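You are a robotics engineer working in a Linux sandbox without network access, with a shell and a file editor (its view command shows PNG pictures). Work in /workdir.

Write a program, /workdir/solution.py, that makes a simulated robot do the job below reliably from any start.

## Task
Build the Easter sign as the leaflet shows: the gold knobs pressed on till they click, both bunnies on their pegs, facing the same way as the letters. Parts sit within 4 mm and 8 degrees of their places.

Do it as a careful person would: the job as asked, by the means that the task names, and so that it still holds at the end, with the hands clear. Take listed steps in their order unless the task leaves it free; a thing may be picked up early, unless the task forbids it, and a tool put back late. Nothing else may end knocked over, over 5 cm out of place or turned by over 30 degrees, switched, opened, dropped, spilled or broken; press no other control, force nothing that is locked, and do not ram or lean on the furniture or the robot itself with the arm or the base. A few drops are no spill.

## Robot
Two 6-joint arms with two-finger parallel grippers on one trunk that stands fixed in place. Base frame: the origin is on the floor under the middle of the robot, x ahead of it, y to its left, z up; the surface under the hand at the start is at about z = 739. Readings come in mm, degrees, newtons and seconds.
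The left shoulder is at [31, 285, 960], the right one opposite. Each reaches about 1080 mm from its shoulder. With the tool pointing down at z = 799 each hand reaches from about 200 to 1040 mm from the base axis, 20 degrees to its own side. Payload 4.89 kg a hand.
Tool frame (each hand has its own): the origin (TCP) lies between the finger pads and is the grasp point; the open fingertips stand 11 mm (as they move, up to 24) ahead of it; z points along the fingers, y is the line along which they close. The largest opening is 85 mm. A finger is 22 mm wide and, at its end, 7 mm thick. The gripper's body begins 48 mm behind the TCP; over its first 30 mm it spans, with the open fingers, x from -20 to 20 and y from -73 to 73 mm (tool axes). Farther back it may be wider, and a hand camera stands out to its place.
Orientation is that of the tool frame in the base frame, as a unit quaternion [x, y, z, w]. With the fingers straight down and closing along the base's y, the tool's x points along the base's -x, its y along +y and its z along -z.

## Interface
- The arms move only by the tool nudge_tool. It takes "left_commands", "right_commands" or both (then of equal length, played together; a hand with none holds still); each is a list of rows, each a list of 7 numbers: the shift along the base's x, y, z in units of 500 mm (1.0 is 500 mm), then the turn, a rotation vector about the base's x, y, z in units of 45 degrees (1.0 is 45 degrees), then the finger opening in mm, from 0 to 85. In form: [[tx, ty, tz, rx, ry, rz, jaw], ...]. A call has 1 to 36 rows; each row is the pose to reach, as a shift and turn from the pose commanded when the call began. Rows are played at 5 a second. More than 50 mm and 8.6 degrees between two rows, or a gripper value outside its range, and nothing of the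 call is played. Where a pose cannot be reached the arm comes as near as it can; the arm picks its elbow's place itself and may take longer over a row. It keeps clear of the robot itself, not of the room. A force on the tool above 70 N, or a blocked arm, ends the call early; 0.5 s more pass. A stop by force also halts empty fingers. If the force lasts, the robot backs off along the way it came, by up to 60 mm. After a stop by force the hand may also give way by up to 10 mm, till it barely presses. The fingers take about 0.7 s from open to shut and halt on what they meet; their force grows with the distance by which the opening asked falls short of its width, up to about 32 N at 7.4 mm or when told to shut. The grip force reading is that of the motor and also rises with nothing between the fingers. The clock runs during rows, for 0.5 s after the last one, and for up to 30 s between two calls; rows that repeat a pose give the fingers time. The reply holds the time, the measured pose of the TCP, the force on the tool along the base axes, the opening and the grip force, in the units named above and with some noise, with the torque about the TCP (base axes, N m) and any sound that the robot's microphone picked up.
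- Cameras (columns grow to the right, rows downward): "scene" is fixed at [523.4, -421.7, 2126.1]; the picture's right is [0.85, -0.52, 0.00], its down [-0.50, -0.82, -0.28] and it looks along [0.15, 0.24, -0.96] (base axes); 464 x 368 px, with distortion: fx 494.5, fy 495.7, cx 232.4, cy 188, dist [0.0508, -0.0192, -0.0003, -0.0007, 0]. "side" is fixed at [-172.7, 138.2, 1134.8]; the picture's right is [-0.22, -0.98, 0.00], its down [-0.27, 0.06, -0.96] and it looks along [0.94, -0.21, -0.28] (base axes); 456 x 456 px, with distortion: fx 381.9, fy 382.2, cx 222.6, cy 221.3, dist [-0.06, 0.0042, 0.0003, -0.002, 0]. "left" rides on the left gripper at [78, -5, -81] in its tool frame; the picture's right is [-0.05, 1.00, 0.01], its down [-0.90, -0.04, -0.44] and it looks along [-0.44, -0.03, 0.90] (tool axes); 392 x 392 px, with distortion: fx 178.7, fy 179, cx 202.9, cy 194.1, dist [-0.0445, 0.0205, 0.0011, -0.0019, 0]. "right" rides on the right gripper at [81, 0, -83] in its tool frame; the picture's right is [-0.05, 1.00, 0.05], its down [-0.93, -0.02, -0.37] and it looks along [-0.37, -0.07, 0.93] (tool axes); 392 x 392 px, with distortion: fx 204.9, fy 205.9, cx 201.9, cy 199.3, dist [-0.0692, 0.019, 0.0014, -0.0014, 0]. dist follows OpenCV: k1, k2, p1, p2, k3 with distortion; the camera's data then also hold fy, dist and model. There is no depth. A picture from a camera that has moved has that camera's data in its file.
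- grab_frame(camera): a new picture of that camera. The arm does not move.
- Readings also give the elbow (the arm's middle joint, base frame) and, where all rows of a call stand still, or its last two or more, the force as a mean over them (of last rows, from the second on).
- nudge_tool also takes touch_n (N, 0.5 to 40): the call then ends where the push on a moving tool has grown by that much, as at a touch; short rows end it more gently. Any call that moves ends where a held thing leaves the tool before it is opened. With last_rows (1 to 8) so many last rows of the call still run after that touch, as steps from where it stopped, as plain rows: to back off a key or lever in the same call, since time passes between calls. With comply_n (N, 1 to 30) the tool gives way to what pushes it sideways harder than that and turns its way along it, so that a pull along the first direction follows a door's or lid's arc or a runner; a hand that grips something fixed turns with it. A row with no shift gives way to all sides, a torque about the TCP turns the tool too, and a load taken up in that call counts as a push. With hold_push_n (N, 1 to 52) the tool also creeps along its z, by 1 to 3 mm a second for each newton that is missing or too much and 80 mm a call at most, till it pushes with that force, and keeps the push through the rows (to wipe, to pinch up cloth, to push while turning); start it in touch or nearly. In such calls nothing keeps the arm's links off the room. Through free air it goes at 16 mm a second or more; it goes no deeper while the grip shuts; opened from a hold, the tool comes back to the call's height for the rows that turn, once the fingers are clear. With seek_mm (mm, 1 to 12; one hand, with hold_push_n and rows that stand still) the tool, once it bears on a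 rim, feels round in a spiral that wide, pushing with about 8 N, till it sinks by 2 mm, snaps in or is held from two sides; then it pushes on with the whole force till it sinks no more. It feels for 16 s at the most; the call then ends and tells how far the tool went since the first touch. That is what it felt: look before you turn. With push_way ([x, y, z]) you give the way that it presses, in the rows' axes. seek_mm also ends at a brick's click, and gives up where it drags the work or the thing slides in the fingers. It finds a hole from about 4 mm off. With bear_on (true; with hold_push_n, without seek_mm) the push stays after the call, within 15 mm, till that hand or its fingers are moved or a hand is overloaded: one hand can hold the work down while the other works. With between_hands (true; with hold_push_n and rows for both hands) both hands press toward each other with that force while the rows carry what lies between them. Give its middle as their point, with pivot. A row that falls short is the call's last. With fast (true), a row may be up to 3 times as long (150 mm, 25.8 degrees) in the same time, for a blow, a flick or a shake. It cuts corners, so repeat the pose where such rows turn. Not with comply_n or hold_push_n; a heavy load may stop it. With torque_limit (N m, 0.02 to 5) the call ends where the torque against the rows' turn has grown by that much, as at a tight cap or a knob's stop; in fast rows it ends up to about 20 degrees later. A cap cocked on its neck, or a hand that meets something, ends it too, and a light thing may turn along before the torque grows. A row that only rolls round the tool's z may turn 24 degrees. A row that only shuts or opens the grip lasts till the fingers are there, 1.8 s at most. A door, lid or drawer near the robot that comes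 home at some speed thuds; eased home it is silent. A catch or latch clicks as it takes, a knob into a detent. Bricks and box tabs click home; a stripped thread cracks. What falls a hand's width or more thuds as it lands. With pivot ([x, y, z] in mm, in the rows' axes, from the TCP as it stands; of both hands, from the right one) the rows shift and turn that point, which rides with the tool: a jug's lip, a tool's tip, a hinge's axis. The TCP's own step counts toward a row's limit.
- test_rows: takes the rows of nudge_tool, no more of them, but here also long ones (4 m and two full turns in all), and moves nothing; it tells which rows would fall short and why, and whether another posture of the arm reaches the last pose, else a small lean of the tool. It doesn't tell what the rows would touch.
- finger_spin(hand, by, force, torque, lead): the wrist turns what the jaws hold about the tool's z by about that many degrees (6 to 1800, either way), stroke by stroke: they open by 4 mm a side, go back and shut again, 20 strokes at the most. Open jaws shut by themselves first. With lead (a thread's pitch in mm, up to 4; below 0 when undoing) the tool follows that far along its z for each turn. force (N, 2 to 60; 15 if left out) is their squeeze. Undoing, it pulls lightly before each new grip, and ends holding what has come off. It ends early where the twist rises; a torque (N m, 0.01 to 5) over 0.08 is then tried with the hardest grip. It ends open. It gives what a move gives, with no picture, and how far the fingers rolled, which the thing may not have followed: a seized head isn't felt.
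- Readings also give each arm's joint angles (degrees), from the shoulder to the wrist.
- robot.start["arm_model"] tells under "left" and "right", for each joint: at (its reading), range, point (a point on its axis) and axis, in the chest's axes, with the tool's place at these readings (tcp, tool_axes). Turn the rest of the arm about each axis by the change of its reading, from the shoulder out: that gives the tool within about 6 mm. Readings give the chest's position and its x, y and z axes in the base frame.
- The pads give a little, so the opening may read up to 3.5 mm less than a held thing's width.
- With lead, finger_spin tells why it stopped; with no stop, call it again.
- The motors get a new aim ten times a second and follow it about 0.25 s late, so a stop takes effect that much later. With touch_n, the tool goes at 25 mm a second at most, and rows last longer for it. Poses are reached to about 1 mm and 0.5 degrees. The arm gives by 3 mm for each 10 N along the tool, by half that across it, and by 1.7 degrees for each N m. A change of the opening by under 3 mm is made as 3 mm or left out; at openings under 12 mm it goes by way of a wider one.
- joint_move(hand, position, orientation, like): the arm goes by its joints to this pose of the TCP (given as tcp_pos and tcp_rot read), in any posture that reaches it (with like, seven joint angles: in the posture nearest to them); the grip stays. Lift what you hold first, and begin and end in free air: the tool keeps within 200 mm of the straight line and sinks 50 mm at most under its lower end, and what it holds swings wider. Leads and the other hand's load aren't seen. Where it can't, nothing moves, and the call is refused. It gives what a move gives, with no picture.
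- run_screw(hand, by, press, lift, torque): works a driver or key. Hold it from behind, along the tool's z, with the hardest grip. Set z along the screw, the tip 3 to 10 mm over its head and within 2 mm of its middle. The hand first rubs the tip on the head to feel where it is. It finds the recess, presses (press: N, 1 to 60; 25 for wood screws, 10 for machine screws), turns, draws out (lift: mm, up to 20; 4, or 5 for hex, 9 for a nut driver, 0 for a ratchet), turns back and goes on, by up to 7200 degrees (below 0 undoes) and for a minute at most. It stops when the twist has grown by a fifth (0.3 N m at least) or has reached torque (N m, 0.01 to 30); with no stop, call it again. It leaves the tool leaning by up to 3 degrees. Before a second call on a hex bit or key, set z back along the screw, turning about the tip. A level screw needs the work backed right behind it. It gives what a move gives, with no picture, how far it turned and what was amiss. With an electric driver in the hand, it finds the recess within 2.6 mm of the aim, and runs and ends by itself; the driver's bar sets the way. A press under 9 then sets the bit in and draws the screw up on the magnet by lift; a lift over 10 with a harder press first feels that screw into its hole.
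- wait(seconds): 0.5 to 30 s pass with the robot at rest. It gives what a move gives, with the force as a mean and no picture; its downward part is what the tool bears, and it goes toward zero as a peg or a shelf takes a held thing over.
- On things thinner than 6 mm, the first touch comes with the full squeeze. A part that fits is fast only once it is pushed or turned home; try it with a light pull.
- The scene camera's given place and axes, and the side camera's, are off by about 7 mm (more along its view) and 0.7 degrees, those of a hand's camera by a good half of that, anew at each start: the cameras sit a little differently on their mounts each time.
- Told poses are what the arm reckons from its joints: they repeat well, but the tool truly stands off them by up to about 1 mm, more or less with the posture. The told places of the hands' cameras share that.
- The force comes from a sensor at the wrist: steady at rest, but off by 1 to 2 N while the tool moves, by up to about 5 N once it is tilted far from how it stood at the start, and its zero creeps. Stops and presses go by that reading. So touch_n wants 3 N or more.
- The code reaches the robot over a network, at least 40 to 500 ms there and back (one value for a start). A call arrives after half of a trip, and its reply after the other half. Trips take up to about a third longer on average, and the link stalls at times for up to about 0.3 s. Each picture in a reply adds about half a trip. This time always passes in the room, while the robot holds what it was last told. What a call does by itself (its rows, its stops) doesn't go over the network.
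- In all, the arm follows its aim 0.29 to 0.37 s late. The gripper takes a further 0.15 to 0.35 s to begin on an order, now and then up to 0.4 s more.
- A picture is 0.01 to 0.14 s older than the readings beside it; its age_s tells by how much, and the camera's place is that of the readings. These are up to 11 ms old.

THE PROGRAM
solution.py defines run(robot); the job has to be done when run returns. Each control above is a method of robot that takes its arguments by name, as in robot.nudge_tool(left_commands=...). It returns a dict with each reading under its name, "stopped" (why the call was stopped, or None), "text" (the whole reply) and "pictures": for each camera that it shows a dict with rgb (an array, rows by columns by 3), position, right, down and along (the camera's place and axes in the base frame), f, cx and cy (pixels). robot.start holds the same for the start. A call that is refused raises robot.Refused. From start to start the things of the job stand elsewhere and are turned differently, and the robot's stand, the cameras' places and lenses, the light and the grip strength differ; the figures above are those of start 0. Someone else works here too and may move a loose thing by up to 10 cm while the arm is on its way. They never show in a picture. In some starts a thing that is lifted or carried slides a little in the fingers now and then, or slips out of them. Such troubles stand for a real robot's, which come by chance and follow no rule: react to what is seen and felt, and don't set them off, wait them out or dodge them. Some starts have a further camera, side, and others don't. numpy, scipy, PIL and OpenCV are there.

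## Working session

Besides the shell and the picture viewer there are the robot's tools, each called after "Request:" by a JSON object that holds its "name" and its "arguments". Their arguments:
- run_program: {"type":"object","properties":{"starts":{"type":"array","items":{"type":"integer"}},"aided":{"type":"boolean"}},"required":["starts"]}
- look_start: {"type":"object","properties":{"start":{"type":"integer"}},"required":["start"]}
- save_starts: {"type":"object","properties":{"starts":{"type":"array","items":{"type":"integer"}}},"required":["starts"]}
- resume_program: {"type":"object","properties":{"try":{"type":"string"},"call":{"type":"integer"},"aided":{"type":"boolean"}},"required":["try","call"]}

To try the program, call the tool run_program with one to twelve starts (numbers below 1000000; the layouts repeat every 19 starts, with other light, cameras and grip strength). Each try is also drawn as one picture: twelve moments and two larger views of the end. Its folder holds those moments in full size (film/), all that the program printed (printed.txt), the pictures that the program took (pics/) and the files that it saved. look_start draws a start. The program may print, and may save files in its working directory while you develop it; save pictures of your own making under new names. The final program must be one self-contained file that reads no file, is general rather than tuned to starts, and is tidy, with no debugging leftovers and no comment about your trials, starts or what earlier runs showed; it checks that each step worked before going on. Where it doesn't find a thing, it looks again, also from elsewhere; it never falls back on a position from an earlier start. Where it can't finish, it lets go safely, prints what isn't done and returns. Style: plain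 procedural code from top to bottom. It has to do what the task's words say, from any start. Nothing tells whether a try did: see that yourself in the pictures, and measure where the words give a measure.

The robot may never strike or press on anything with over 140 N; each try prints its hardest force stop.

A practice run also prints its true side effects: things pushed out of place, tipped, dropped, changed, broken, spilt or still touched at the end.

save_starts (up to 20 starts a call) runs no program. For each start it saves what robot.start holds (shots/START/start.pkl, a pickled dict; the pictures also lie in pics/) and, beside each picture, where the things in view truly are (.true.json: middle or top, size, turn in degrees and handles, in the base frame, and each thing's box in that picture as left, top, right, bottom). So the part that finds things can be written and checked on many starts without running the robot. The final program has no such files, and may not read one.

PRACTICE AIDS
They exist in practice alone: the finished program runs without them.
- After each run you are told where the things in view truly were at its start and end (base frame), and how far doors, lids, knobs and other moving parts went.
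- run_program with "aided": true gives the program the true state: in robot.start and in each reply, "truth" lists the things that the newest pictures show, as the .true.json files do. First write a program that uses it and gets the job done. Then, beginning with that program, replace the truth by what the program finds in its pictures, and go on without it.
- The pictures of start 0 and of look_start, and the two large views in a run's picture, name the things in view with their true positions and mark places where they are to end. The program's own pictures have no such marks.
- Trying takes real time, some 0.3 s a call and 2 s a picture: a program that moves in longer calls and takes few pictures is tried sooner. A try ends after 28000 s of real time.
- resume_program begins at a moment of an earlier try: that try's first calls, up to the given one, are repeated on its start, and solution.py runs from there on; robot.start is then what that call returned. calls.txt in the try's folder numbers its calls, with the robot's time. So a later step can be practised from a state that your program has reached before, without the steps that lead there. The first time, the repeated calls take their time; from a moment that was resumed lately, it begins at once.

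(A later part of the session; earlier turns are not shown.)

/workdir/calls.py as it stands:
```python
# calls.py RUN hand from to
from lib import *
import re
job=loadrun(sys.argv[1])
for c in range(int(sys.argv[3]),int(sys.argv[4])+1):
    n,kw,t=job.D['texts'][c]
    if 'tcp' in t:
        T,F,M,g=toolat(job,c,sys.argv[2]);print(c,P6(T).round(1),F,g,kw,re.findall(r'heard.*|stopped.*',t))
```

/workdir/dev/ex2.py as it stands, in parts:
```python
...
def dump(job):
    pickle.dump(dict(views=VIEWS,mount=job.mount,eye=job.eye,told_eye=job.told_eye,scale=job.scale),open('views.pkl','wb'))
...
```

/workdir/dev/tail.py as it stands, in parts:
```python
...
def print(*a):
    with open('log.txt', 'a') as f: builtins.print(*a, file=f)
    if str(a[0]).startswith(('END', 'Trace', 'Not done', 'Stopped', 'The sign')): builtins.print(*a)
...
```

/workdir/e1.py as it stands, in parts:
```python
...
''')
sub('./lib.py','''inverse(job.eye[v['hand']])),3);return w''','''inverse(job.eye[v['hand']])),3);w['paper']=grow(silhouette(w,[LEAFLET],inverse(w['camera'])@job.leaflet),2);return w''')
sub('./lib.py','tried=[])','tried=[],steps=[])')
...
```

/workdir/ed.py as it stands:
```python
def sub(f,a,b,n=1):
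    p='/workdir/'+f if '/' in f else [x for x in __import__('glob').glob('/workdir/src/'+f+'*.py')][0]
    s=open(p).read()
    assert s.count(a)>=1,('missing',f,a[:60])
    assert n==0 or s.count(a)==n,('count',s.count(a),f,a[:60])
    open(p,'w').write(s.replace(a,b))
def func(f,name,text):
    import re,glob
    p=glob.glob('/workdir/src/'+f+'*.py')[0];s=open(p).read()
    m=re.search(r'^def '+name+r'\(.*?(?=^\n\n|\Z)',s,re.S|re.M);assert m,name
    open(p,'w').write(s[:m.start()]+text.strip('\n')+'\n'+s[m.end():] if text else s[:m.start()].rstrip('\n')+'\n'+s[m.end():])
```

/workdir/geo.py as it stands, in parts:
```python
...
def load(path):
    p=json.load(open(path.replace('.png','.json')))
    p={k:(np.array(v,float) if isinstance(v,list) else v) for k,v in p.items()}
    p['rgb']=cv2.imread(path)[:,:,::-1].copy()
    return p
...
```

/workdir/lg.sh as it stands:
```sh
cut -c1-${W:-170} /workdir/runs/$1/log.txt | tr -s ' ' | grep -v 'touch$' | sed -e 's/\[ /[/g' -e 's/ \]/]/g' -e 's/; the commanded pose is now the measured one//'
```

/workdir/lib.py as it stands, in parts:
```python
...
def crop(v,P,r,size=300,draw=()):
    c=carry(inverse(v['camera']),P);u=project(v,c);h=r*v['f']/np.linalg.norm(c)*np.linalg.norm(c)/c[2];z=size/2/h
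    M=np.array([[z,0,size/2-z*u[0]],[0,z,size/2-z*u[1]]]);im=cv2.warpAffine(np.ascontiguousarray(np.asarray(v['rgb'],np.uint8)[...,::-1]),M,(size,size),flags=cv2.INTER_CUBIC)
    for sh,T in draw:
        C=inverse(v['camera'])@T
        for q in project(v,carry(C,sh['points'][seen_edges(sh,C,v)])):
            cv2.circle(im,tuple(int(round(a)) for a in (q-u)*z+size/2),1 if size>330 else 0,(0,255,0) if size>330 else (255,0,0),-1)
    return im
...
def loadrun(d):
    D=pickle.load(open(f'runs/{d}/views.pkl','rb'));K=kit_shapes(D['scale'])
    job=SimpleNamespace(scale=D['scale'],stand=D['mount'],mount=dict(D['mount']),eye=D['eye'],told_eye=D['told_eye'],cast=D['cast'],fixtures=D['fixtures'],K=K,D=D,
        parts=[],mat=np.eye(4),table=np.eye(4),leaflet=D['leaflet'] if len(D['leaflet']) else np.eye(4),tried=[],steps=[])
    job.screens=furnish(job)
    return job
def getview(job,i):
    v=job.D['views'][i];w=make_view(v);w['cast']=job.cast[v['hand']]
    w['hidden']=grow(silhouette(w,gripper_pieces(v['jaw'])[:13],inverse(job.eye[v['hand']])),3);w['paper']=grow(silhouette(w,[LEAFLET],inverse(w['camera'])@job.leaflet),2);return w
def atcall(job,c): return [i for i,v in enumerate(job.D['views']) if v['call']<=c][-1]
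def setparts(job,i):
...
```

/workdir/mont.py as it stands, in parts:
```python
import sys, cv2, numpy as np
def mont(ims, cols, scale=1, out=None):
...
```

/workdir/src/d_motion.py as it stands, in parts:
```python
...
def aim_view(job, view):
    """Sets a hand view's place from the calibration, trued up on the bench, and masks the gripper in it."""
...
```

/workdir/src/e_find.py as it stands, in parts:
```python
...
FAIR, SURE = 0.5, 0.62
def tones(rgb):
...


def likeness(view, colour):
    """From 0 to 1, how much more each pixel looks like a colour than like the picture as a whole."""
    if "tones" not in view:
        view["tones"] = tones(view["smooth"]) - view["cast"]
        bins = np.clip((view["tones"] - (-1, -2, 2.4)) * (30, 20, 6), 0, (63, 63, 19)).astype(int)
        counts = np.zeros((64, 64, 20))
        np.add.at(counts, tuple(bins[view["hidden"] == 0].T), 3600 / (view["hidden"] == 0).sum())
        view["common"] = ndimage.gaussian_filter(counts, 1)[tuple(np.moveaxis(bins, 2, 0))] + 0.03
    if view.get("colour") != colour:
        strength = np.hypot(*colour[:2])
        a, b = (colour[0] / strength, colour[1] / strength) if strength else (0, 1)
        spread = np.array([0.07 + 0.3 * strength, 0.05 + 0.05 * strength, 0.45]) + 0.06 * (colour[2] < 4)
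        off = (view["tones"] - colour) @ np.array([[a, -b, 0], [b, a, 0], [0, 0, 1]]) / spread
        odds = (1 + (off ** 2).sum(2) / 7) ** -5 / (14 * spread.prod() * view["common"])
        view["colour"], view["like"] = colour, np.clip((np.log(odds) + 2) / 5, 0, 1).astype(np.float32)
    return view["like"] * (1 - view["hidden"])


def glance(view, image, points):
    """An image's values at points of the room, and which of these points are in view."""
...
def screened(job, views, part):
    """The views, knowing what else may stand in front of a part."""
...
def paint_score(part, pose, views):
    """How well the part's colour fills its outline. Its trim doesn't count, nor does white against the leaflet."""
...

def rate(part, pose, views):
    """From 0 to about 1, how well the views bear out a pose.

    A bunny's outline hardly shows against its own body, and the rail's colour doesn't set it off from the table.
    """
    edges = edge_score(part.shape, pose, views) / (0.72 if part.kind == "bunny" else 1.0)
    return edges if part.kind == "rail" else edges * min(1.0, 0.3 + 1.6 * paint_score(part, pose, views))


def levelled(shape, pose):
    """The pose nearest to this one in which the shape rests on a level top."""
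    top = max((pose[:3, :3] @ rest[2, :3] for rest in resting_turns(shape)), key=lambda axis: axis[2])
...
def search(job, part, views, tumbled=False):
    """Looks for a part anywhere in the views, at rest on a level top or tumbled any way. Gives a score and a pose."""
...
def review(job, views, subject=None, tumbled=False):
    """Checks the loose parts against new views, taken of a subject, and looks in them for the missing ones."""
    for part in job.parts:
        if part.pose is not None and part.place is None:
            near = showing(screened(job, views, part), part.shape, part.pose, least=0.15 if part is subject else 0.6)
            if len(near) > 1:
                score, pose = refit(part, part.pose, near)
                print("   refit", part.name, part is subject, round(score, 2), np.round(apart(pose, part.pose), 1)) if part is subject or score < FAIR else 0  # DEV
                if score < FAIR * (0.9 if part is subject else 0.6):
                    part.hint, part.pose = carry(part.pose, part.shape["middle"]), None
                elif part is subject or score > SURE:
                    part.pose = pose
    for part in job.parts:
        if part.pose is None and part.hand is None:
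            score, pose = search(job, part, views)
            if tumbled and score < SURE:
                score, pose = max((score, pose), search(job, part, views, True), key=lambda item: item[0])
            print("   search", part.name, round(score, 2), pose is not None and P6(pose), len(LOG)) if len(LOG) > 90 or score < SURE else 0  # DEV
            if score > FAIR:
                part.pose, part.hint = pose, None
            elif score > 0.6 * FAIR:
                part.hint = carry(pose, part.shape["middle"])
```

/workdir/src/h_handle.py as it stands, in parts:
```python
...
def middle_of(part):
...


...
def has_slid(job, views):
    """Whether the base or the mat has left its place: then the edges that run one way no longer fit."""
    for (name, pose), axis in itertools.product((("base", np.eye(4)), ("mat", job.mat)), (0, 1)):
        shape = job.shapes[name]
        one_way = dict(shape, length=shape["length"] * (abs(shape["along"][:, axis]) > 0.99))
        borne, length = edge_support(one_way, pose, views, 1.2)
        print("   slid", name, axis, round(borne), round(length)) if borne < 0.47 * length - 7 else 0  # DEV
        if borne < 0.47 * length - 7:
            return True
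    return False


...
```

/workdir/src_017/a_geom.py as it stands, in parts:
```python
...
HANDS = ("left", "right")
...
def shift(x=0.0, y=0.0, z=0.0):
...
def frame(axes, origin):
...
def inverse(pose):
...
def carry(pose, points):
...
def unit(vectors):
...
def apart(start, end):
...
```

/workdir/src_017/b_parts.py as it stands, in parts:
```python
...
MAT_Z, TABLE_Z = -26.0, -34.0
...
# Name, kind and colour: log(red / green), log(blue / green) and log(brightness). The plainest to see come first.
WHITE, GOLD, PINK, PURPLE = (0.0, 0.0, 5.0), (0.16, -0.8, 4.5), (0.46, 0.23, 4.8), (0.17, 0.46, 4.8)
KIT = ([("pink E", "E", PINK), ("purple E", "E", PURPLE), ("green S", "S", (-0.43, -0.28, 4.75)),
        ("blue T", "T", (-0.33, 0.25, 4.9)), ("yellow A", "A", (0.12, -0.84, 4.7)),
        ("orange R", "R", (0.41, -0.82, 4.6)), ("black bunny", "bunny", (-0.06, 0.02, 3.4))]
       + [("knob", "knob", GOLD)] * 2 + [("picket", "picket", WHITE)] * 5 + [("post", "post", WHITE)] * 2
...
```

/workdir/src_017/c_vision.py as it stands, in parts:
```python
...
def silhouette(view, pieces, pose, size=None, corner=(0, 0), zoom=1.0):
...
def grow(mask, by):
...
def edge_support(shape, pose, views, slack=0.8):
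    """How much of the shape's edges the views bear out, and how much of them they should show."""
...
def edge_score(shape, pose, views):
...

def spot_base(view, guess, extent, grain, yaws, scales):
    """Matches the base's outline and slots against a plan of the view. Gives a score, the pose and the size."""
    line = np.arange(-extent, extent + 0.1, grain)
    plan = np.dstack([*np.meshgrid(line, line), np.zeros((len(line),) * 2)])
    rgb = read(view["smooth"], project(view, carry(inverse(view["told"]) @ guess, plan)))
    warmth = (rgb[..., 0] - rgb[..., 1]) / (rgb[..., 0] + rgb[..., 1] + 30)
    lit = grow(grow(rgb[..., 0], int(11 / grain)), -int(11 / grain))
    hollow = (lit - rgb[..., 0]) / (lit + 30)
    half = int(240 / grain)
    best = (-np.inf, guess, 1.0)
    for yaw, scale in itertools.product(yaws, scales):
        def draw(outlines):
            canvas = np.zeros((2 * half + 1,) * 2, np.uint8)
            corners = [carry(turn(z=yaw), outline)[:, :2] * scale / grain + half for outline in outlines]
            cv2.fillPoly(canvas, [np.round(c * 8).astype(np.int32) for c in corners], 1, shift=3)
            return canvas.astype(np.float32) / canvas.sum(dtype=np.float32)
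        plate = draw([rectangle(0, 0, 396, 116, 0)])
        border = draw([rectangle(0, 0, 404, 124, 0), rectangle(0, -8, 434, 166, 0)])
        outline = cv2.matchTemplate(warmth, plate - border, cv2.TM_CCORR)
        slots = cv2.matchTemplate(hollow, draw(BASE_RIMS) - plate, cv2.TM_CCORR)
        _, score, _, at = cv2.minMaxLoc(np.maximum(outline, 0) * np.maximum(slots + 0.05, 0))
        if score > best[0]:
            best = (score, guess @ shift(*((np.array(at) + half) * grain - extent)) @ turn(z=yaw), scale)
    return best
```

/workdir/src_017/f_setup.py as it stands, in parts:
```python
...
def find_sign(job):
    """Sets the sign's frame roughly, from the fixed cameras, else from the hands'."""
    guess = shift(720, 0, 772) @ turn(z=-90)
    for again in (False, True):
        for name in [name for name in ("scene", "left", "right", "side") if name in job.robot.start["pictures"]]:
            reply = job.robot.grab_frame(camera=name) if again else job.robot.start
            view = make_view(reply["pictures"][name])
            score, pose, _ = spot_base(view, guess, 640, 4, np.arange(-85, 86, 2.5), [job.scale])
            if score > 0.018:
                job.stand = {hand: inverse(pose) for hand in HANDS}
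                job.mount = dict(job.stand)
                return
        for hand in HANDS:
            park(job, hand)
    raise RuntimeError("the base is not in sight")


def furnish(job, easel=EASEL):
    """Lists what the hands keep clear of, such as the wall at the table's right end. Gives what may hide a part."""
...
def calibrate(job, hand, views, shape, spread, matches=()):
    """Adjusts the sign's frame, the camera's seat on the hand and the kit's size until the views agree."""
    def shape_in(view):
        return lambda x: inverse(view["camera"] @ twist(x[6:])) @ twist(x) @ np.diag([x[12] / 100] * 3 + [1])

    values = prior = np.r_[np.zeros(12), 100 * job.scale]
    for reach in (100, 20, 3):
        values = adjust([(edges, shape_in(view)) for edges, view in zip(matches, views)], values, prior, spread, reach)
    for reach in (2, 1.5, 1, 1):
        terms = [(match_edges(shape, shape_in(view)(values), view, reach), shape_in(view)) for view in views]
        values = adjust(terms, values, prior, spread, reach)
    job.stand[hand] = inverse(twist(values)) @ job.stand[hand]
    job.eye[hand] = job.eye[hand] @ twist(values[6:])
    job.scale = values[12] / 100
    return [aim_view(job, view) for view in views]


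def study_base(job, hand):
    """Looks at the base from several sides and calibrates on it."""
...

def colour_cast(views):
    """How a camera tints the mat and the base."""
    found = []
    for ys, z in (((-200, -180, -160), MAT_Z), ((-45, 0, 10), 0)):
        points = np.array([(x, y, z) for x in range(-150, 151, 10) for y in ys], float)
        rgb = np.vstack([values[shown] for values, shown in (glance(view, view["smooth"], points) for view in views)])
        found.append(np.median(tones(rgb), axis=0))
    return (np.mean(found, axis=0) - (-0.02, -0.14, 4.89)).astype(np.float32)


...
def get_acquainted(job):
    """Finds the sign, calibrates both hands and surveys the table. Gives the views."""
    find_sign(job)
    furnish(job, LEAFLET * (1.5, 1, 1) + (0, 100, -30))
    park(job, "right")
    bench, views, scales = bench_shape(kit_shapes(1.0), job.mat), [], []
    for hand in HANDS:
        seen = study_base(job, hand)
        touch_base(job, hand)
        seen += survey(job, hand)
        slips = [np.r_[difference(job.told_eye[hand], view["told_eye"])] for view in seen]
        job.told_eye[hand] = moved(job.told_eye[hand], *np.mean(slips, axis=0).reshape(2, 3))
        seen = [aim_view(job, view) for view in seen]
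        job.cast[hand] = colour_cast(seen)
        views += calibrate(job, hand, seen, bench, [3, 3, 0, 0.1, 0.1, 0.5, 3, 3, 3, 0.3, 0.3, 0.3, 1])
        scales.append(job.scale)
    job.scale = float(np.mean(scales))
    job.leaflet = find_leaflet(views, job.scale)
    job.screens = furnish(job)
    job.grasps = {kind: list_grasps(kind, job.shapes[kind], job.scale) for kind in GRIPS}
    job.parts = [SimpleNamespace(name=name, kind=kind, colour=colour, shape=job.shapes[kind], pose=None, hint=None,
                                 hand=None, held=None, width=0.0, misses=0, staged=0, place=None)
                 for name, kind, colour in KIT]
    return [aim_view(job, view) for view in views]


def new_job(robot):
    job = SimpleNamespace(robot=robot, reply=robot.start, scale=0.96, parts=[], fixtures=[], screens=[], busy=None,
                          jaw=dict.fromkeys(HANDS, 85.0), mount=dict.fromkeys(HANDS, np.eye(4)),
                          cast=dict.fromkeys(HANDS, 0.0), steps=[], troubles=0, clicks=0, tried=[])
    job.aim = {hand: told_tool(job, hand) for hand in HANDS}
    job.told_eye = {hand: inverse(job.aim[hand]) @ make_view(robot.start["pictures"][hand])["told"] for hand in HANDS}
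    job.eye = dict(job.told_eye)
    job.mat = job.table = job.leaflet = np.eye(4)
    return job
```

```bash
cd /workdir && export OMP_NUM_THREADS=1 OPENBLAS_NUM_THREADS=1; rm -f v/a.png; cat > t32.py <<'E'
from lib import *
job=loadrun('018_start66')
ims=[]
print([v['call'] for v in job.D['views'] if 205<v['call']<290])
for cs,pose in (((232,233),shift(-43.15,33.63,-12.15)),((286,288),shift(280.88,-228.94,-22.98)@frame(Rotation.from_euler('xyz',[90.61,85.99,90.49],degrees=True).as_matrix(),(0,0,0)))):
    i=atcall(job,cs[1]);setparts(job,i)
    p=min([p for p in job.parts if p.kind=='picket' and p.pose is not None],key=lambda p:apart(p.pose,pose)[0])
    V=screened(job,[getview(job,i-1),getview(job,i)],p)
    for v in V:
        print(edge_score(p.shape,pose,[v]),paint_score(p,pose,[v]),v['cast'])
        m=silhouette(v,p.shape['pieces'],inverse(v['camera'])@pose)>0
        print(np.median(v['tones'][m],axis=0))
        ims.append(crop(v,carry(pose,p.shape['middle']),110,380,[(p.shape,pose)]))
        w=dict(v,rgb=np.dstack([255*likeness(v,WHITE)]*3));ims.append(crop(w,carry(pose,p.shape['middle']),110,380))
mont(ims,4,1,'v/a.png')
E
python3 t32.py
```

```text
[210, 212, 214, 216, 219, 221, 225, 231, 233, 235, 237, 239, 241, 243, 245, 247, 249, 251, 258, 260, 262, 264, 266, 269, 271, 273, 275, 277, 279, 281, 283, 286, 288]
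0.4640636091522109 0.4472172 [-0.02 -0.34 -0.29]
[0.08 0.02 4.83]
0.7318230544438163 0.0 [-0.02 -0.34 -0.29]
[0.03 0.17 5.28]
0.0 0.0 [-0.02 -0.34 -0.29]Traceback (most recent call last):
  File "/workdir/t32.py", line 12, in <module>
    print(np.median(v['tones'][m],axis=0))
                    ~^^^^^^^^^
KeyError: 'tones'
```

View /workdir/v/a.png

```text
The path /workdir/v/a.png does not exist. Please provide a valid path.
```

```bash
cd /workdir && export OMP_NUM_THREADS=1 OPENBLAS_NUM_THREADS=1; rm -f v/a.png; sed -i 's/(286,288)/(264,269)/; s/        m=silh/        likeness(v,WHITE);m=silh/' t32.py; python3 t32.py 2>&1 | grep -v -i warn
```

```text
  return _methods._mean(a, axis=axis, dtype=dtype,
  ret = um.true_divide(
[210, 212, 214, 216, 219, 221, 225, 231, 233, 235, 237, 239, 241, 243, 245, 247, 249, 251, 258, 260, 262, 264, 266, 269, 271, 273, 275, 277, 279, 281, 283, 286, 288]
0.4640636091522109 0.4472172 [-0.02 -0.34 -0.29]
[0.08 0.02 4.83]
0.7318230544438163 0.0 [-0.02 -0.34 -0.29]
[0.03 0.17 5.28]
0.0 0.0 [-0.02 -0.34 -0.29]
[nan nan nan]
0.6133446320660207 0.2878445 [-0.06 -0.18 -0.23]
[ 0.06 -0.29  4.43]
```

View /workdir/v/a.png

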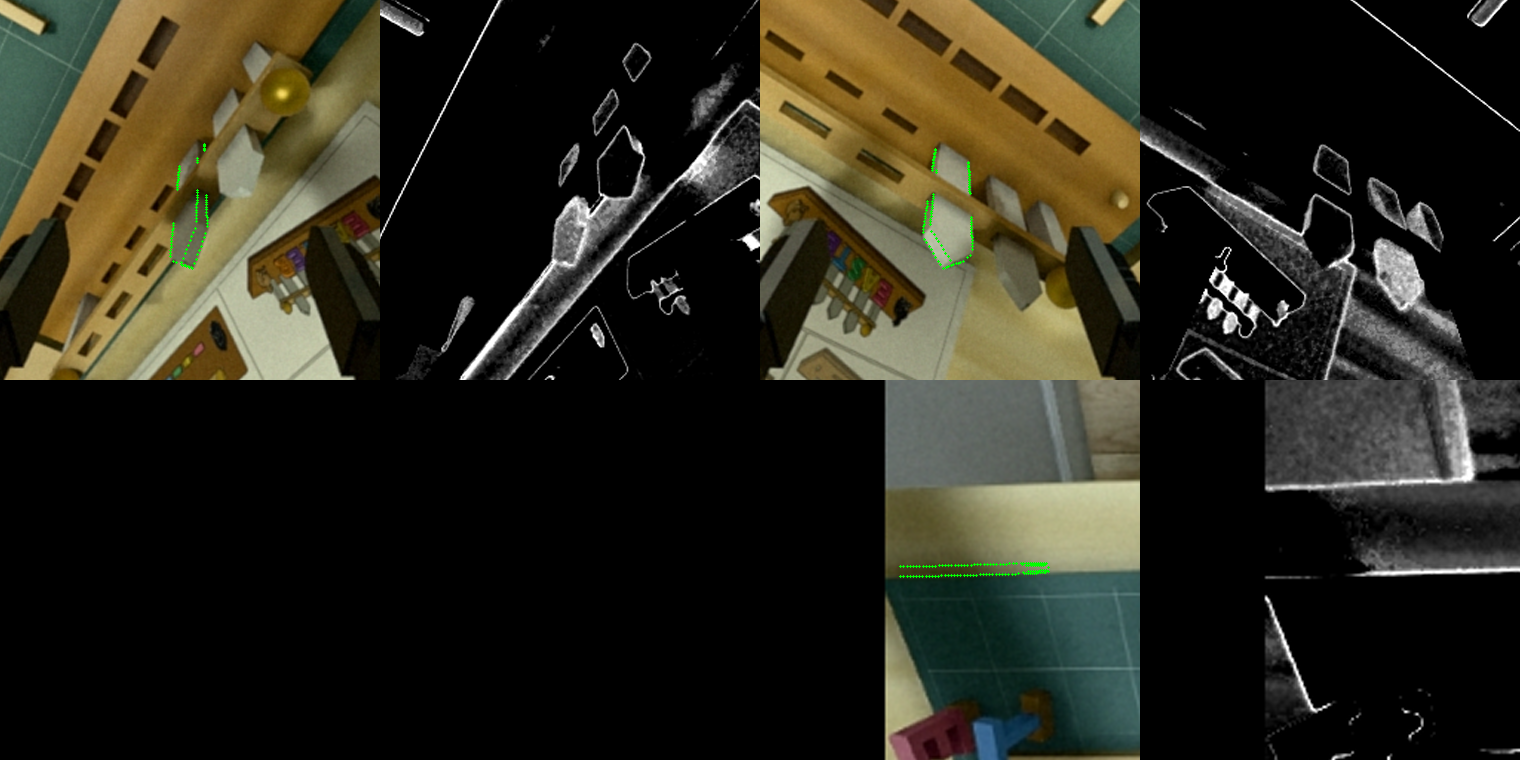

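```bash
cd /workdir && export OMP_NUM_THREADS=1 OPENBLAS_NUM_THREADS=1; cat > t33.py <<'E'
from lib import *
import os
R={}
for d in sorted(glob.glob('runs/01[4-8]*')):
    d=d[5:]
    if not os.path.exists(f'runs/{d}/views.pkl'): continue
    job=loadrun(d);V=job.D['views']
    first=next(i for i,v in enumerate(V) if v['parts'])
    acc={}
    for i in range(min(len(V),170)):
        setparts(job,max(i,first));v=getview(job,i);t=tones(v['smooth']);h=v['hand']
        m=(grow(v['paper'],-5)>v['hidden'])
        if m.sum()>3000 and i<first:
            x=t[m];x=x[x[:,2]>np.quantile(x[:,2],.5)];acc.setdefault((h,'paper'),[]).append(np.median(x,axis=0))
        if i<first:
            for nm,ys,z in (('mat',(-200, -180, -160), MAT_Z), ('base',(-45, 0, 10), 0)):
                vals,sh=glance(v,t,np.array([(x, y, z) for x in range(-150, 151, 10) for y in ys], float))
                if sh.sum()>20: acc.setdefault((h,nm),[]).append(np.median(vals[sh],axis=0))
        if i%2: continue
        for p in job.parts:
            if p.pose is None: continue
            L=inverse(v['camera'])@p.pose
            m=grow(silhouette(v,[q for k,q in enumerate(p.shape['pieces']) if k not in p.shape['trim']],L),-1)>v['hidden']
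            if m.sum()>150: acc.setdefault((h,p.name),[]).append(np.median(t[m],axis=0))
    R[d]=dict(acc=acc,cast=job.cast)
pickle.dump(R,open('tones.pkl','wb'))
E
time python3 t33.py; cat > t34.py <<'E'
import pickle,numpy as np
np.set_printoptions(precision=2,suppress=True,linewidth=200)
R=pickle.load(open('tones.pkl','rb'))
names=sorted({k[1] for r in R.values() for k in r['acc']})
med=lambda r,h,n:np.median(r['acc'][(h,n)],axis=0)
for n in names:
    rows=[(med(r,h,n),r['cast'][h],med(r,h,'paper'),(med(r,h,'paper')*2+med(r,h,'mat')+med(r,h,'base'))/4) for r in R.values() for h in('left','right') if len(r['acc'].get((h,n),[]))>3 and (h,'paper') in r['acc']]
    a=np.array(rows);print('%12s'%n,len(a),'cast',(a[:,0]-a[:,1]).mean(0),(a[:,0]-a[:,1]).std(0),'paper',(a[:,0]-a[:,2]).mean(0),(a[:,0]-a[:,2]).std(0),'mix',(a[:,0]-a[:,3]).std(0))
E
python3 t34.py
```

```text
Traceback (most recent call last):
  File "/workdir/t33.py", line 8, in <module>
    first=next(i for i,v in enumerate(V) if v['parts'])
StopIteration

real	0m11.603s
user	0m11.063s
sys	0m0.496s
Traceback (most recent call last):
  File "/workdir/t34.py", line 3, in <module>
    R=pickle.load(open('tones.pkl','rb'))
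                  ~~~~^^^^^^^^^^^^^^^^^^
FileNotFoundError: [Errno 2] No such file or directory: 'tones.pkl'
```

```bash
cd /workdir && export OMP_NUM_THREADS=1 OPENBLAS_NUM_THREADS=1; sed -i "s/    first=next/    if len(V)<60: continue\n    first=next/" t33.py; time python3 t33.py; python3 t34.py
```

```text
        base 48 cast [ 0.25 -0.34  4.89] [0.02 0.05 0.06] paper [ 0.27 -0.39 -0.52] [0.03 0.08 0.09] mix [0.02 0.06 0.06]
 beige bunny 40 cast [ 0.14 -0.26  4.64] [0.07 0.09 0.16] paper [ 0.16 -0.32 -0.77] [0.06 0.08 0.18] mix [0.06 0.08 0.16]
 black bunny 33 cast [-0.07 -0.02  3.27] [0.08 0.1  0.13] paper [-0.05 -0.08 -2.15] [0.09 0.1  0.15] mix [0.09 0.1  0.14]
      blue T 32 cast [-0.35  0.29  4.85] [0.07 0.08 0.17] paper [-0.33  0.24 -0.54] [0.07 0.06 0.2 ] mix [0.07 0.07 0.18]
     green S 39 cast [-0.45 -0.29  4.71] [0.07 0.09 0.17] paper [-0.44 -0.35 -0.7 ] [0.07 0.09 0.15] mix [0.07 0.09 0.16]
        knob 48 cast [ 0.19 -1.2   4.36] [0.03 0.27 0.11] paper [ 0.21 -1.26 -1.05] [0.03 0.29 0.12] mix [0.03 0.28 0.11]
         mat 48 cast [-0.29  0.06  4.87] [0.02 0.04 0.03] paper [-0.27  0.   -0.55] [0.03 0.02 0.07] mix [0.02 0.03 0.04]
    orange R 36 cast [ 0.39 -0.98  4.49] [0.04 0.2  0.19] paper [ 0.41 -1.03 -0.91] [0.05 0.21 0.19] mix [0.04 0.2  0.19]
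       paper 48 cast [-0.02  0.06  5.41] [0.02 0.04 0.07] paper [0. 0. 0.] [0. 0. 0.] mix [0.01 0.02 0.03]
      picket 48 cast [0.01 0.01 4.95] [0.02 0.04 0.09] paper [ 0.03 -0.04 -0.46] [0.02 0.02 0.1 ] mix [0.02 0.02 0.09]
      pink E 39 cast [0.46 0.23 4.82] [0.05 0.05 0.14] paper [ 0.47  0.17 -0.59] [0.05 0.04 0.13] mix [0.05 0.05 0.13]
        post 48 cast [ 0.08 -0.07  4.84] [0.04 0.05 0.14] paper [ 0.09 -0.12 -0.58] [0.03 0.05 0.13] mix [0.03 0.05 0.13]
    purple E 33 cast [0.2  0.51 4.79] [0.04 0.06 0.16] paper [ 0.22  0.45 -0.62] [0.03 0.04 0.14] mix [0.03 0.05 0.15]
        rail 48 cast [ 0.15 -0.24  4.89] [0.02 0.05 0.09] paper [ 0.17 -0.29 -0.52] [0.02 0.06 0.1 ] mix [0.02 0.05 0.09]
    yellow A 41 cast [ 0.09 -0.94  4.71] [0.06 0.2  0.13] paper [ 0.11 -0.99 -0.7 ] [0.06 0.21 0.14] mix [0.06 0.21 0.13]
real	0m32.667s
user	0m30.859s
sys	0m0.960s
```

```bash
cd /workdir && export OMP_NUM_THREADS=1 OPENBLAS_NUM_THREADS=1; python3 - <<'E'
import pickle,numpy as np
np.set_printoptions(precision=3,suppress=True,linewidth=200)
R=pickle.load(open('tones.pkl','rb'))
med=lambda r,h,n:np.median(r['acc'][(h,n)],axis=0)
a=np.array([(med(r,h,'picket'),r['cast'][h],med(r,h,'paper'),med(r,h,'mat')) for r in R.values() for h in('left','right')])
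print((a[:,0]-a[:,3]).std(0),(a[:,0]-a[:,2:].mean(1)).std(0),(a[:,0]-a[:,2]).std(0),(a[:,2:].mean(1)-a[:,1]).mean(0))
E
cat > e2.py <<'E'
from ed import *
func('f_','colour_cast','''def colour_cast(views):
    """How a camera tints the mat and the leaflet's paper."""
    points = np.array([(x, y, MAT_Z) for x in range(-150, 151, 10) for y in (-200, -180, -160)], float)
    mat = tones(np.vstack([values[shown] for values, shown in (glance(view, view["smooth"], points) for view in views)]))
    paper = tones(np.vstack([view["smooth"][grow(view["paper"], -5) > view["hidden"]] for view in views]))
    blank = paper[paper[:, 2] >= np.median(paper[:, 2])]
    return ((np.median(mat, axis=0) + np.median(blank, axis=0)) / 2 - (-0.155, 0.06, 5.14)).astype(np.float32)
''')
sub('f_','''        job.cast[hand] = colour_cast(seen)
''','')
sub('f_','''    return [aim_view(job, view) for view in views]


def new_job''','''    for hand in HANDS:
        job.cast[hand] += colour_cast([aim_view(job, view) for view in views if view["hand"] == hand])
    return views


def new_job''')
sub('f_','cast=dict.fromkeys(HANDS, 0.0), steps=[], troubles=0, clicks=0, tried=[])','''steps=[], troubles=0, clicks=0, tried=[])
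    job.cast = {hand: np.zeros(3, np.float32) for hand in HANDS}''')
sub('e_','''        counts = np.zeros((64, 64, 20))
        np.add.at(counts, tuple(bins[view["hidden"] == 0].T), 3600 / (view["hidden"] == 0).sum())
''','''        counts, room = np.zeros((64, 64, 20)), view["hidden"] | view["paper"] == 0
        np.add.at(counts, tuple(bins[room].T), 3600 / (room.sum() + 1))
''')
sub('e_','np.array([0.07 + 0.3 * strength, 0.05','np.array([max(0.09, 0.07 + 0.3 * strength), 0.05')
sub('b_','(0.16, -0.8, 4.5)','(0.18, -0.95, 4.45)')
sub('b_','(0.12, -0.84, 4.7)','(0.11, -0.88, 4.7)')
sub('b_','(0.41, -0.82, 4.6)','(0.41, -0.9, 4.55)')
sub('./lib.py','''    job.screens=furnish(job)
    return job''','''    job.screens=furnish(job)
    if RECAST: job.cast={h:colour_cast([getview(job,i) for i,v in enumerate(D['views']) if v['hand']==h and not v['parts']]) for h in HANDS}
    return job
RECAST=True''')
E
cat > t35.py <<'E'
# scores of subjects in recorded close looks
from lib import *
import os
R=[]
for d in sorted(glob.glob('runs/01[4-9]*')+glob.glob('runs/02*')):
    d=d[5:]
    if not os.path.exists(f'runs/{d}/views.pkl') or d=='015_start3': continue
    try: job=loadrun(d)
    except Exception: continue
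    V=job.D['views']
    for i in range(2,min(len(V)-1,175)):
        if not V[i-1]['parts'] or V[i]['jaw']<84 or V[i-1]['jaw']<84 or V[i]['hand']!=V[i-1]['hand']: continue
        setparts(job,i+1)
        ch=[p for p,q in zip(job.parts,V[i]['parts']) if p.pose is not None and q[2] is not None and not np.array_equal(p.pose,q[2])]
        def off(p): return max(np.linalg.norm(unit(carry(inverse(v['camera']),middle_of(p)))[:2]*(1,.3)) for v in V[i-1:i+1])
        ch=[p for p in ch if off(p)<.15]
        if not ch: continue
        p=min(ch,key=off);W=screened(job,[getview(job,i-1),getview(job,i)],p)
        ends=dict(p.shape,length=p.shape['length']*(abs(p.shape['along'][:,2])<.9))
        R.append((d,V[i]['call'],p.name,rate(p,p.pose,W),edge_score(p.shape,p.pose,W),paint_score(p,p.pose,W),edge_score(ends,p.pose,W)))
pickle.dump(R,open('sc.pkl','wb'))
for n in sorted({r[2] for r in R}):
    a=np.array([r[3:] for r in R if r[2]==n]);print('%12s'%n,len(a),*[nm+str(np.quantile(a[:,k],[0,.05,.5])) for k,nm in enumerate(('rate','edge','paint','ends'))])
print([(r[0],r[1],r[2],round(r[3],2)) for r in R if r[3]<.53])
E
time python3 t35.py; python3 e2.py; python3 t35.py
```

```text
[0.03  0.023 0.091] [0.021 0.017 0.092] [0.018 0.016 0.104] [-0.153  0.057  5.139]
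 beige bunny 42 rate[0.51 0.53 0.67] edge[0.38 0.41 0.49] paint[0.37 0.38 0.49] ends[0.38 0.42 0.5 ]
 black bunny 36 rate[0.61 0.63 0.77] edge[0.47 0.49 0.56] paint[0.33 0.34 0.8 ] ends[0.49 0.5  0.56]
      blue T 51 rate[0.14 0.15 0.78] edge[0.48 0.5  0.78] paint[0.   0.   0.86] ends[0.46 0.47 0.77]
     green S 55 rate[0.57 0.59 0.71] edge[0.57 0.59 0.71] paint[0.48 0.62 0.85] ends[0.57 0.59 0.71]
        knob 67 rate[0.41 0.47 0.78] edge[0.41 0.47 0.78] paint[0.43 0.45 0.79] ends[0.41 0.46 0.77]
    orange R 42 rate[0.46 0.66 0.75] edge[0.65 0.67 0.75] paint[0.25 0.44 0.63] ends[0.64 0.65 0.75]
      picket 236 rate[0.24 0.56 0.73] edge[0.57 0.62 0.76] paint[0.   0.3  0.62] ends[0.13 0.5  0.7 ]
      pink E 47 rate[0.62 0.63 0.73] edge[0.62 0.63 0.73] paint[0.72 0.73 0.82] ends[0.61 0.63 0.74]
        post 110 rate[0.63 0.73 0.79] edge[0.69 0.75 0.79] paint[0.31 0.49 0.64] ends[0.63 0.67 0.75]
    purple E 43 rate[0.64 0.65 0.75] edge[0.64 0.65 0.75] paint[0.66 0.7  0.8 ] ends[0.62 0.65 0.75]
    yellow A 44 rate[0.58 0.66 0.76] edge[0.58 0.66 0.76] paint[0.49 0.54 0.8 ] ends[0.54 0.63 0.74]
[('014_start3', 427, 'blue T', np.float64(0.31)), ('014_start3', 444, 'blue T', np.float64(0.15)), ('014_start3', 461, 'blue T', np.float64(0.16)), ('014_start3', 478, 'blue T', np.float64(0.14)), ('014_start3', 495, 'blue T', np.float64(0.15)), ('014_start3', 512, 'blue T', np.float64(0.15)), ('014_start3', 529, 'blue T', np.float64(0.15)), ('014_start3', 546, 'blue T', np.float64(0.15)), ('016_start45', 182, 'knob', np.float64(0.46)), ('016_start50', 445, 'orange R', np.float64(0.46)), ('017_start50', 412, 'picket', np.float64(0.24)), ('017_start50', 416, 'picket', np.float64(0.24)), ('017_start50', 420, 'picket', np.float64(0.25)), ('017_start50', 424, 'picket', np.float64(0.25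)), ('017_start50', 428, 'picket', np.float64(0.24)), ('017_start50', 432, 'picket', np.float64(0.25)), ('017_start50', 436, 'picket', np.float64(0.25)), ('017_start50', 440, 'picket', np.float64(0.25)), ('017_start50', 444, 'picket', np.float64(0.25)), ('017_start54', 168, 'knob', np.float64(0.41)), ('018_start66', 212, 'picket', np.float64(0.46)), ('018_start66', 216, 'picket', np.float64(0.52)), ('018_start66', 347, 'picket', np.float64(0.45)), ('018_start68', 494, 'beige bunny', np.float64(0.52)), ('018_start71', 168, 'knob', np.float64(0.46)), ('018_start74', 189, 'knob', np.float64(0.43)), ('018_start74', 222, 'knob', np.float64(0.49)), ('018_start74', 514, 'beige bunny', np.float64(0.51)), ('018_start74', 531, 'beige bunny', np.float64(0.53))]
 beige bunny 42 rate[0.52 0.55 0.68] edge[0.38 0.41 0.49] paint[0.4  0.41 0.5 ] ends[0.38 0.42 0.5 ]
 black bunny 36 rate[0.63 0.64 0.77] edge[0.47 0.49 0.56] paint[0.34 0.35 0.81] ends[0.49 0.5  0.56]
      blue T 51 rate[0.14 0.15 0.78] edge[0.48 0.5  0.78] paint[0.   0.   0.86] ends[0.46 0.47 0.77]
     green S 55 rate[0.57 0.59 0.71] edge[0.57 0.59 0.71] paint[0.59 0.65 0.84] ends[0.57 0.59 0.71]
        knob 67 rate[0.41 0.47 0.78] edge[0.41 0.47 0.78] paint[0.53 0.61 0.86] ends[0.41 0.46 0.77]
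    orange R 42 rate[0.65 0.67 0.75] edge[0.65 0.67 0.75] paint[0.39 0.49 0.7 ] ends[0.64 0.65 0.75]
      picket 236 rate[0.24 0.6  0.74] edge[0.57 0.62 0.76] paint[0.   0.55 0.76] ends[0.13 0.5  0.7 ]
      pink E 47 rate[0.62 0.63 0.73] edge[0.62 0.63 0.73] paint[0.66 0.7  0.84] ends[0.61 0.63 0.74]
        post 110 rate[0.69 0.75 0.79] edge[0.69 0.75 0.79] paint[0.48 0.52 0.74] ends[0.63 0.67 0.75]
    purple E 43 rate[0.64 0.65 0.75] edge[0.64 0.65 0.75] paint[0.63 0.66 0.8 ] ends[0.62 0.65 0.75]
    yellow A 44 rate[0.58 0.66 0.76] edge[0.58 0.66 0.76] paint[0.55 0.58 0.8 ] ends[0.54 0.63 0.74]
[('014_start3', 427, 'blue T', np.float64(0.31)), ('014_start3', 444, 'blue T', np.float64(0.15)), ('014_start3', 461, 'blue T', np.float64(0.16)), ('014_start3', 478, 'blue T', np.float64(0.14)), ('014_start3', 495, 'blue T', np.float64(0.15)), ('014_start3', 512, 'blue T', np.float64(0.15)), ('014_start3', 529, 'blue T', np.float64(0.15)), ('014_start3', 546, 'blue T', np.float64(0.15)), ('016_start45', 182, 'knob', np.float64(0.46)), ('017_start50', 412, 'picket', np.float64(0.24)), ('017_start50', 416, 'picket', np.float64(0.24)), ('017_start50', 420, 'picket', np.float64(0.25)), ('017_start50', 424, 'picket', np.float64(0.25)), ('017_start50', 428, 'picket', np.float64(0.24)), ('017_start50', 432, 'picket', np.float64(0.25)), ('017_start50', 436, 'picket', np.float64(0.25)), ('017_start50', 440, 'picket', np.float64(0.25)), ('017_start50', 444, 'picket', np.float64(0.25)), ('017_start54', 168, 'knob', np.float64(0.41)), ('018_start68', 494, 'beige bunny', np.float64(0.52)), ('018_start71', 168, 'knob', np.float64(0.46)), ('018_start74', 189, 'knob', np.float64(0.43)), ('018_start74', 222, 'knob', np.float64(0.49))]
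real	0m44.220s
user	0m43.314s
sys	0m0.796s
```

```bash
cd /workdir && export OMP_NUM_THREADS=1 OPENBLAS_NUM_THREADS=1; cat > e3.py <<'E'
from ed import *
func('e_','rate','''def rate(part, pose, views):
    """From 0 to about 1, how well the views bear out a pose.

    A bunny's outline hardly shows against its own body, and the rail's colour doesn't set it off from the table.
    Any long straight edge fits the sides of a picket, so its ends have to show too.
    """
    edges = edge_score(part.shape, pose, views) / (0.72 if part.kind == "bunny" else 1.0)
    if part.kind == "picket":
        edges = min(edges, 0.2 + edge_score(some_edges(part.shape, abs(part.shape["along"][:, 2]) < 0.9), pose, views))
    return edges if part.kind == "rail" else edges * min(1.0, 0.3 + 1.6 * paint_score(part, pose, views))
''')
sub('c_','''def spot_base(''','''def some_edges(shape, chosen):
    """The shape with only the chosen edge points counting."""
    return dict(shape, length=shape["length"] * chosen)


def spot_base(''')
sub('h_','''        one_way = dict(shape, length=shape["length"] * (abs(shape["along"][:, axis]) > 0.99))
        borne, length = edge_support(one_way, pose, views, 1.2)
''','''        borne, length = edge_support(some_edges(shape, abs(shape["along"][:, axis]) > 0.99), pose, views, 1.2)
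''')
sub('e_','''                if score < FAIR * (0.9 if part is subject else 0.6):
''','''                stayed = max(apart(pose, part.pose)) < 2.5
                if score < FAIR * (0.6 if part is not subject else 0.7 if stayed else 0.9):
''')
E
python3 e3.py; cat > t36.py <<'E'
# initial review on recorded runs
from lib import *
import os,builtins
print=lambda *a:None
for d in sys.argv[1:]:
    job=loadrun(d);V=job.D['views'];first=next(i for i,v in enumerate(V) if v['parts'])
    setparts(job,first)
    for p in job.parts: p.pose=None
    W=[getview(job,i) for i in range(first)];t=time.time();out=[]
    M=job.stand['left'];TR={}
    for v in V[:first]:
        for q in v['truth'] or []: TR[(q['name'],)+tuple(np.round(q['centre'],-1))]=(q['name'],carry(M,q['centre']))
    for p in job.parts:
        s,T=search(job,p,W)
        if s>FAIR: p.pose=T
        e=min([np.linalg.norm(c-carry(T,p.shape['middle'])) for n,c in TR.values() if p.name.split()[0] in n] or [0]) if T is not None else 99
        if s<.62 or e>6: out.append((p.name,round(float(s),2),round(e)))
    builtins.print(d,round(time.time()-t),out,flush=True)
E
L=$(ls runs | grep -E '^01[678]|014_start(0|11|15|2|8|5)$' | grep -v 017_start43); (python3 t36.py $(echo "$L" | sed -n '1~2p') > o1.txt 2>&1 &) ; timeout 560 python3 t36.py $(echo "$L" | sed -n '2~2p') > o2.txt 2>&1; sleep 10; cat o1.txt o2.txt
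```

```text
014_start0 105 [('pink E', 0.51, 3), ('purple E', 0.53, 4), ('green S', 0.46, 2), ('blue T', 0.54, 3), ('orange R', 0.37, 9), ('knob', 0.33, 0), ('knob', 0.33, 0), ('post', 0.6, 2), ('rail', 0.6, 26), ('beige bunny', 0.37, 1)]
014_start15 134 [('green S', 0.59, 2), ('black bunny', 0.51, 2), ('knob', 0.62, 0), ('knob', 0.45, 0), ('picket', 0.58, 1), ('picket', 0.54, 1), ('picket', 0.43, 0), ('post', 0.55, 2), ('rail', 0.52, 11), ('beige bunny', 0.43, 4)]
014_start5 94 [('pink E', 0.56, 2), ('green S', 0.55, 2), ('knob', 0.53, 0), ('knob', 0.5, 0), ('picket', 0.61, 1), ('post', 0.61, 1), ('rail', 0.49, 193)]
Traceback (most recent call last):
  File "/workdir/t36.py", line 6, in <module>
    job=loadrun(d);V=job.D['views'];first=next(i for i,v in enumerate(V) if v['parts'])
  File "/workdir/lib.py", line 30, in loadrun
    D=pickle.load(open(f'runs/{d}/views.pkl','rb'));K=kit_shapes(D['scale'])
                  ~~~~^^^^^^^^^^^^^^^^^^^^^^^^^^^^
FileNotFoundError: [Errno 2] No such file or directory: 'runs/016_start39/views.pkl'
014_start11 161 [('green S', 0.58, 2), ('knob', 0.61, 0), ('knob', 0.4, 0), ('picket', 0.61, 1), ('picket', 0.59, 2), ('picket', 0.56, 16), ('picket', 0.52, 1), ('picket', 0.47, 1), ('rail', 0.5, 4), ('beige bunny', 0.58, 1)]
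014_start2 105 [('pink E', 0.53, 2), ('purple E', 0.49, 2), ('green S', 0.49, 2), ('blue T', 0.6, 1), ('yellow A', 0.51, 1), ('orange R', 0.55, 1), ('knob', 0.61, 0), ('knob', 0.48, 0), ('rail', 0.49, 306), ('beige bunny', 0.49, 3)]
014_start8 131 [('purple E', 0.6, 1), ('green S', 0.49, 3), ('knob', 0.52, 0), ('knob', 0.44, 0), ('picket', 0.57, 1), ('picket', 0.57, 2), ('picket', 0.46, 7), ('rail', 0.56, 5), ('beige bunny', 0.55, 5)]
Traceback (most recent call last):
  File "/workdir/t36.py", line 6, in <module>
    job=loadrun(d);V=job.D['views'];first=next(i for i,v in enumerate(V) if v['parts'])
  File "/workdir/lib.py", line 30, in loadrun
    D=pickle.load(open(f'runs/{d}/views.pkl','rb'));K=kit_shapes(D['scale'])
                  ~~~~^^^^^^^^^^^^^^^^^^^^^^^^^^^^
FileNotFoundError: [Errno 2] No such file or directory: 'runs/016_start40/views.pkl'
```

```bash
cd /workdir && export OMP_NUM_THREADS=1 OPENBLAS_NUM_THREADS=1; sh lg.sh 018_start50 | tail -42 | uniq -c | head -30; python3 calls.py 018_start50 left 205 242
```

```text
      1  => [-0.02 -0.02 0.8 -0. 0. 0.26] True
      1  refit rail True 0.9 [0.4 0.5]
      1 rail left 13 True [0.02 -111.44 -12.58 -0. 0. 0.] # 173
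      1  still rail 1 0.91 [0.2 0.1]
      1  still rail 1 0.88 [0.3 0.1]
      1  gap -0.3 [0.05 -0.06 0.47] [-0.49 0.47 -0.07 -0.04 0.06 -0.12]
      1  hold 181 [(0.74, [0.4, 0.3, 0.3, 0.0]), (0.74, [0.4, 0.3, 0.4, -0.4])] False
      1  short 0 [-0.01 0.25 -0.06 -0.09 0.02 0.03] [0.38 0.84 2.2]
      1  refit rail True 0.86 [0.2 0.1]
      1  => [0.1 0.33 0.07 -0. 0. 0.1] True
      1  refit knob True 0.77 [0.7 0.]
      1 knob left 30 True [153.27 -243.47 -31.74 0. 0. 0.] # 201
      1  still knob 1 0.81 [0.6 0.]
      1  still knob 1 0.76 [0.9 0.1]
      1  gap 0.3 [-0.15 0.08 0.7] [-0.45 -0.27 -0.41 0.12 -0.01 -0.09]
      1  #208 stopped in row 6 (left hand): the held thing left the tool
      1 Trouble: the left hand was held up: stopped in row 6 (left hand): the held thing left the tool
      1  search knob 0.83 [83.8 -162.56 -24.6 0. 0. 0.] 218
      2 Trouble: no free way for the left hand
      1  refit knob True 0.84 [1.1 0.]
      1 knob right 29 True [84.57 -162.68 -23.89 0. 0. 0.] # 228
      1  still knob 1 0.82 [0.4 0.]
      1  still knob 1 0.73 [0.7 0.1]
      1  gap 0.3 [0.37 -0.2 0.42] [0.36 -0.49 0.02 0.2 -0.03 0.]
      1  hold 236 [(0.6, [0.5, 0.1, 0.4, -0.0]), (0.68, [1.8, 0.1, -1.3, -0.0])] False
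      1  short 0 [0.61 0.22 1.02 -0.03 0.05 0.28] [0.53 -0.42 2.8]
      1  #238 heard: snap
      1  push 22 [122.18 34.91 84.68 -179.94 0.33 -89.72] [0.14 -0.32 16.76]
      1  => [1.16 0.12 0.02 -0.06 -0.29 0.28] True
     10 Trouble: no free way for the left hand
206 [ 153.5 -243.1   -5.4 -179.9    0.   -89.9] [0.9, 0.0, 1.1] 20.9 {} []
207 [ 153.3 -243.2   34.2 -179.9    0.   -89.9] [1.0, -0.1, 0.2] 20.9 {'touch_n': 6} []
208 [  26.4 -116.1   87.2 -179.6    0.  -103.9] [1.2, -0.1, 1.0] 0.0 {} ['stopped in row 6 (left hand): the held thing left the tool; the commanded pose is now the measured one']
209 [  26.  -115.8   87.1 -179.6    0.  -103.9] [1.3, -0.1, 0.8] 0.0 {} []
210 [  26.1 -116.1  149.4 -179.6    0.  -103.9] [0.5, 0.1, 0.1] 0.0 {} []
211 [-319.1 -328.1  356.   179.8   -0.1 -101.4] [1.3, 0.1, 0.2] 0.0 {} []
212 [-319.  -328.   356.   179.8   -0.1 -101.4] [1.0, -0.2, 0.3] 0.0 {} []
214 [-319.1 -328.   356.   179.8   -0.1 -101.4] [1.2, 0.0, 0.4] 0.0 {} []
216 [-319.1 -328.   356.   179.8   -0.1 -101.4] [1.3, 0.2, 0.0] 0.0 {} []
218 [-319.1 -328.   356.   179.8   -0.1 -101.4] [0.9, -0.2, 0.6] 0.0 {} []
219 [-319.1 -328.   356.   179.8   -0.1 -101.4] [1.3, -0.3, 0.4] 0.0 {} []
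220 [-319.1 -328.   356.   179.8   -0.1 -101.4] [1.3, -0.3, 0.5] 0.0 {} []
222 [-319.1 -328.   356.   179.8   -0.1 -101.4] [1.1, -0.1, 0.6] 0.0 {} []
224 [-319.1 -328.   356.   179.8   -0.1 -101.4] [1.2, -0.1, 0.4] 0.0 {} []
226 [-319.1 -328.   356.   179.8   -0.1 -101.4] [1.1, -0.1, 0.6] 0.0 {} []
228 [-319.  -328.   356.   179.8   -0.1 -101.4] [1.0, -0.1, 0.6] 0.0 {} []
229 [-319.  -328.   356.   179.8   -0.1 -101.4] [0.9, 0.0, 0.4] 0.0 {} []
231 [-319.1 -328.   356.   179.8   -0.1 -101.4] [1.2, -0.1, 0.3] 0.0 {'touch_n': 6} []
233 [-319.1 -328.   356.   179.8   -0.1 -101.4] [1.2, -0.3, 0.5] 0.0 {} []
234 [-319.1 -328.   356.   179.8   -0.1 -101.4] [1.4, -0.2, 0.2] 0.0 {'touch_n': 6} []
235 [-319.1 -328.   356.   179.8   -0.1 -101.4] [1.0, -0.1, 0.3] 0.0 {} []
237 [-319.  -328.2  356.   179.8   -0.1 -101.4] [0.9, 0.3, 0.7] 0.0 {'touch_n': 7} ["stopped in row 16 (right hand): the force on the tool changed by as much as was asked; the commanded pose now lies on the row's line, as far along as the tool got"]
238 [-319.1 -328.6  356.2  179.8   -0.1 -101.4] [1.0, 0.0, 0.9] 0.0 {'hold_push_n': 22, 'push_way': [0, 0, -1]} ['heard: snap']
239 [-319.1 -328.   356.   179.8   -0.1 -101.4] [1.2, 0.5, 0.3] 0.0 {} []
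240 [-319.  -328.   356.   179.8   -0.1 -101.4] [1.1, 0.3, 0.7] 0.0 {} []
241 [-319.  -328.   356.   179.8   -0.1 -101.4] [0.9, 0.0, 0.5] 0.0 {} []
242 [-319.  -328.   356.   179.8   -0.1 -101.4] [0.5, 0.2, 0.6] 0.0 {} []
```

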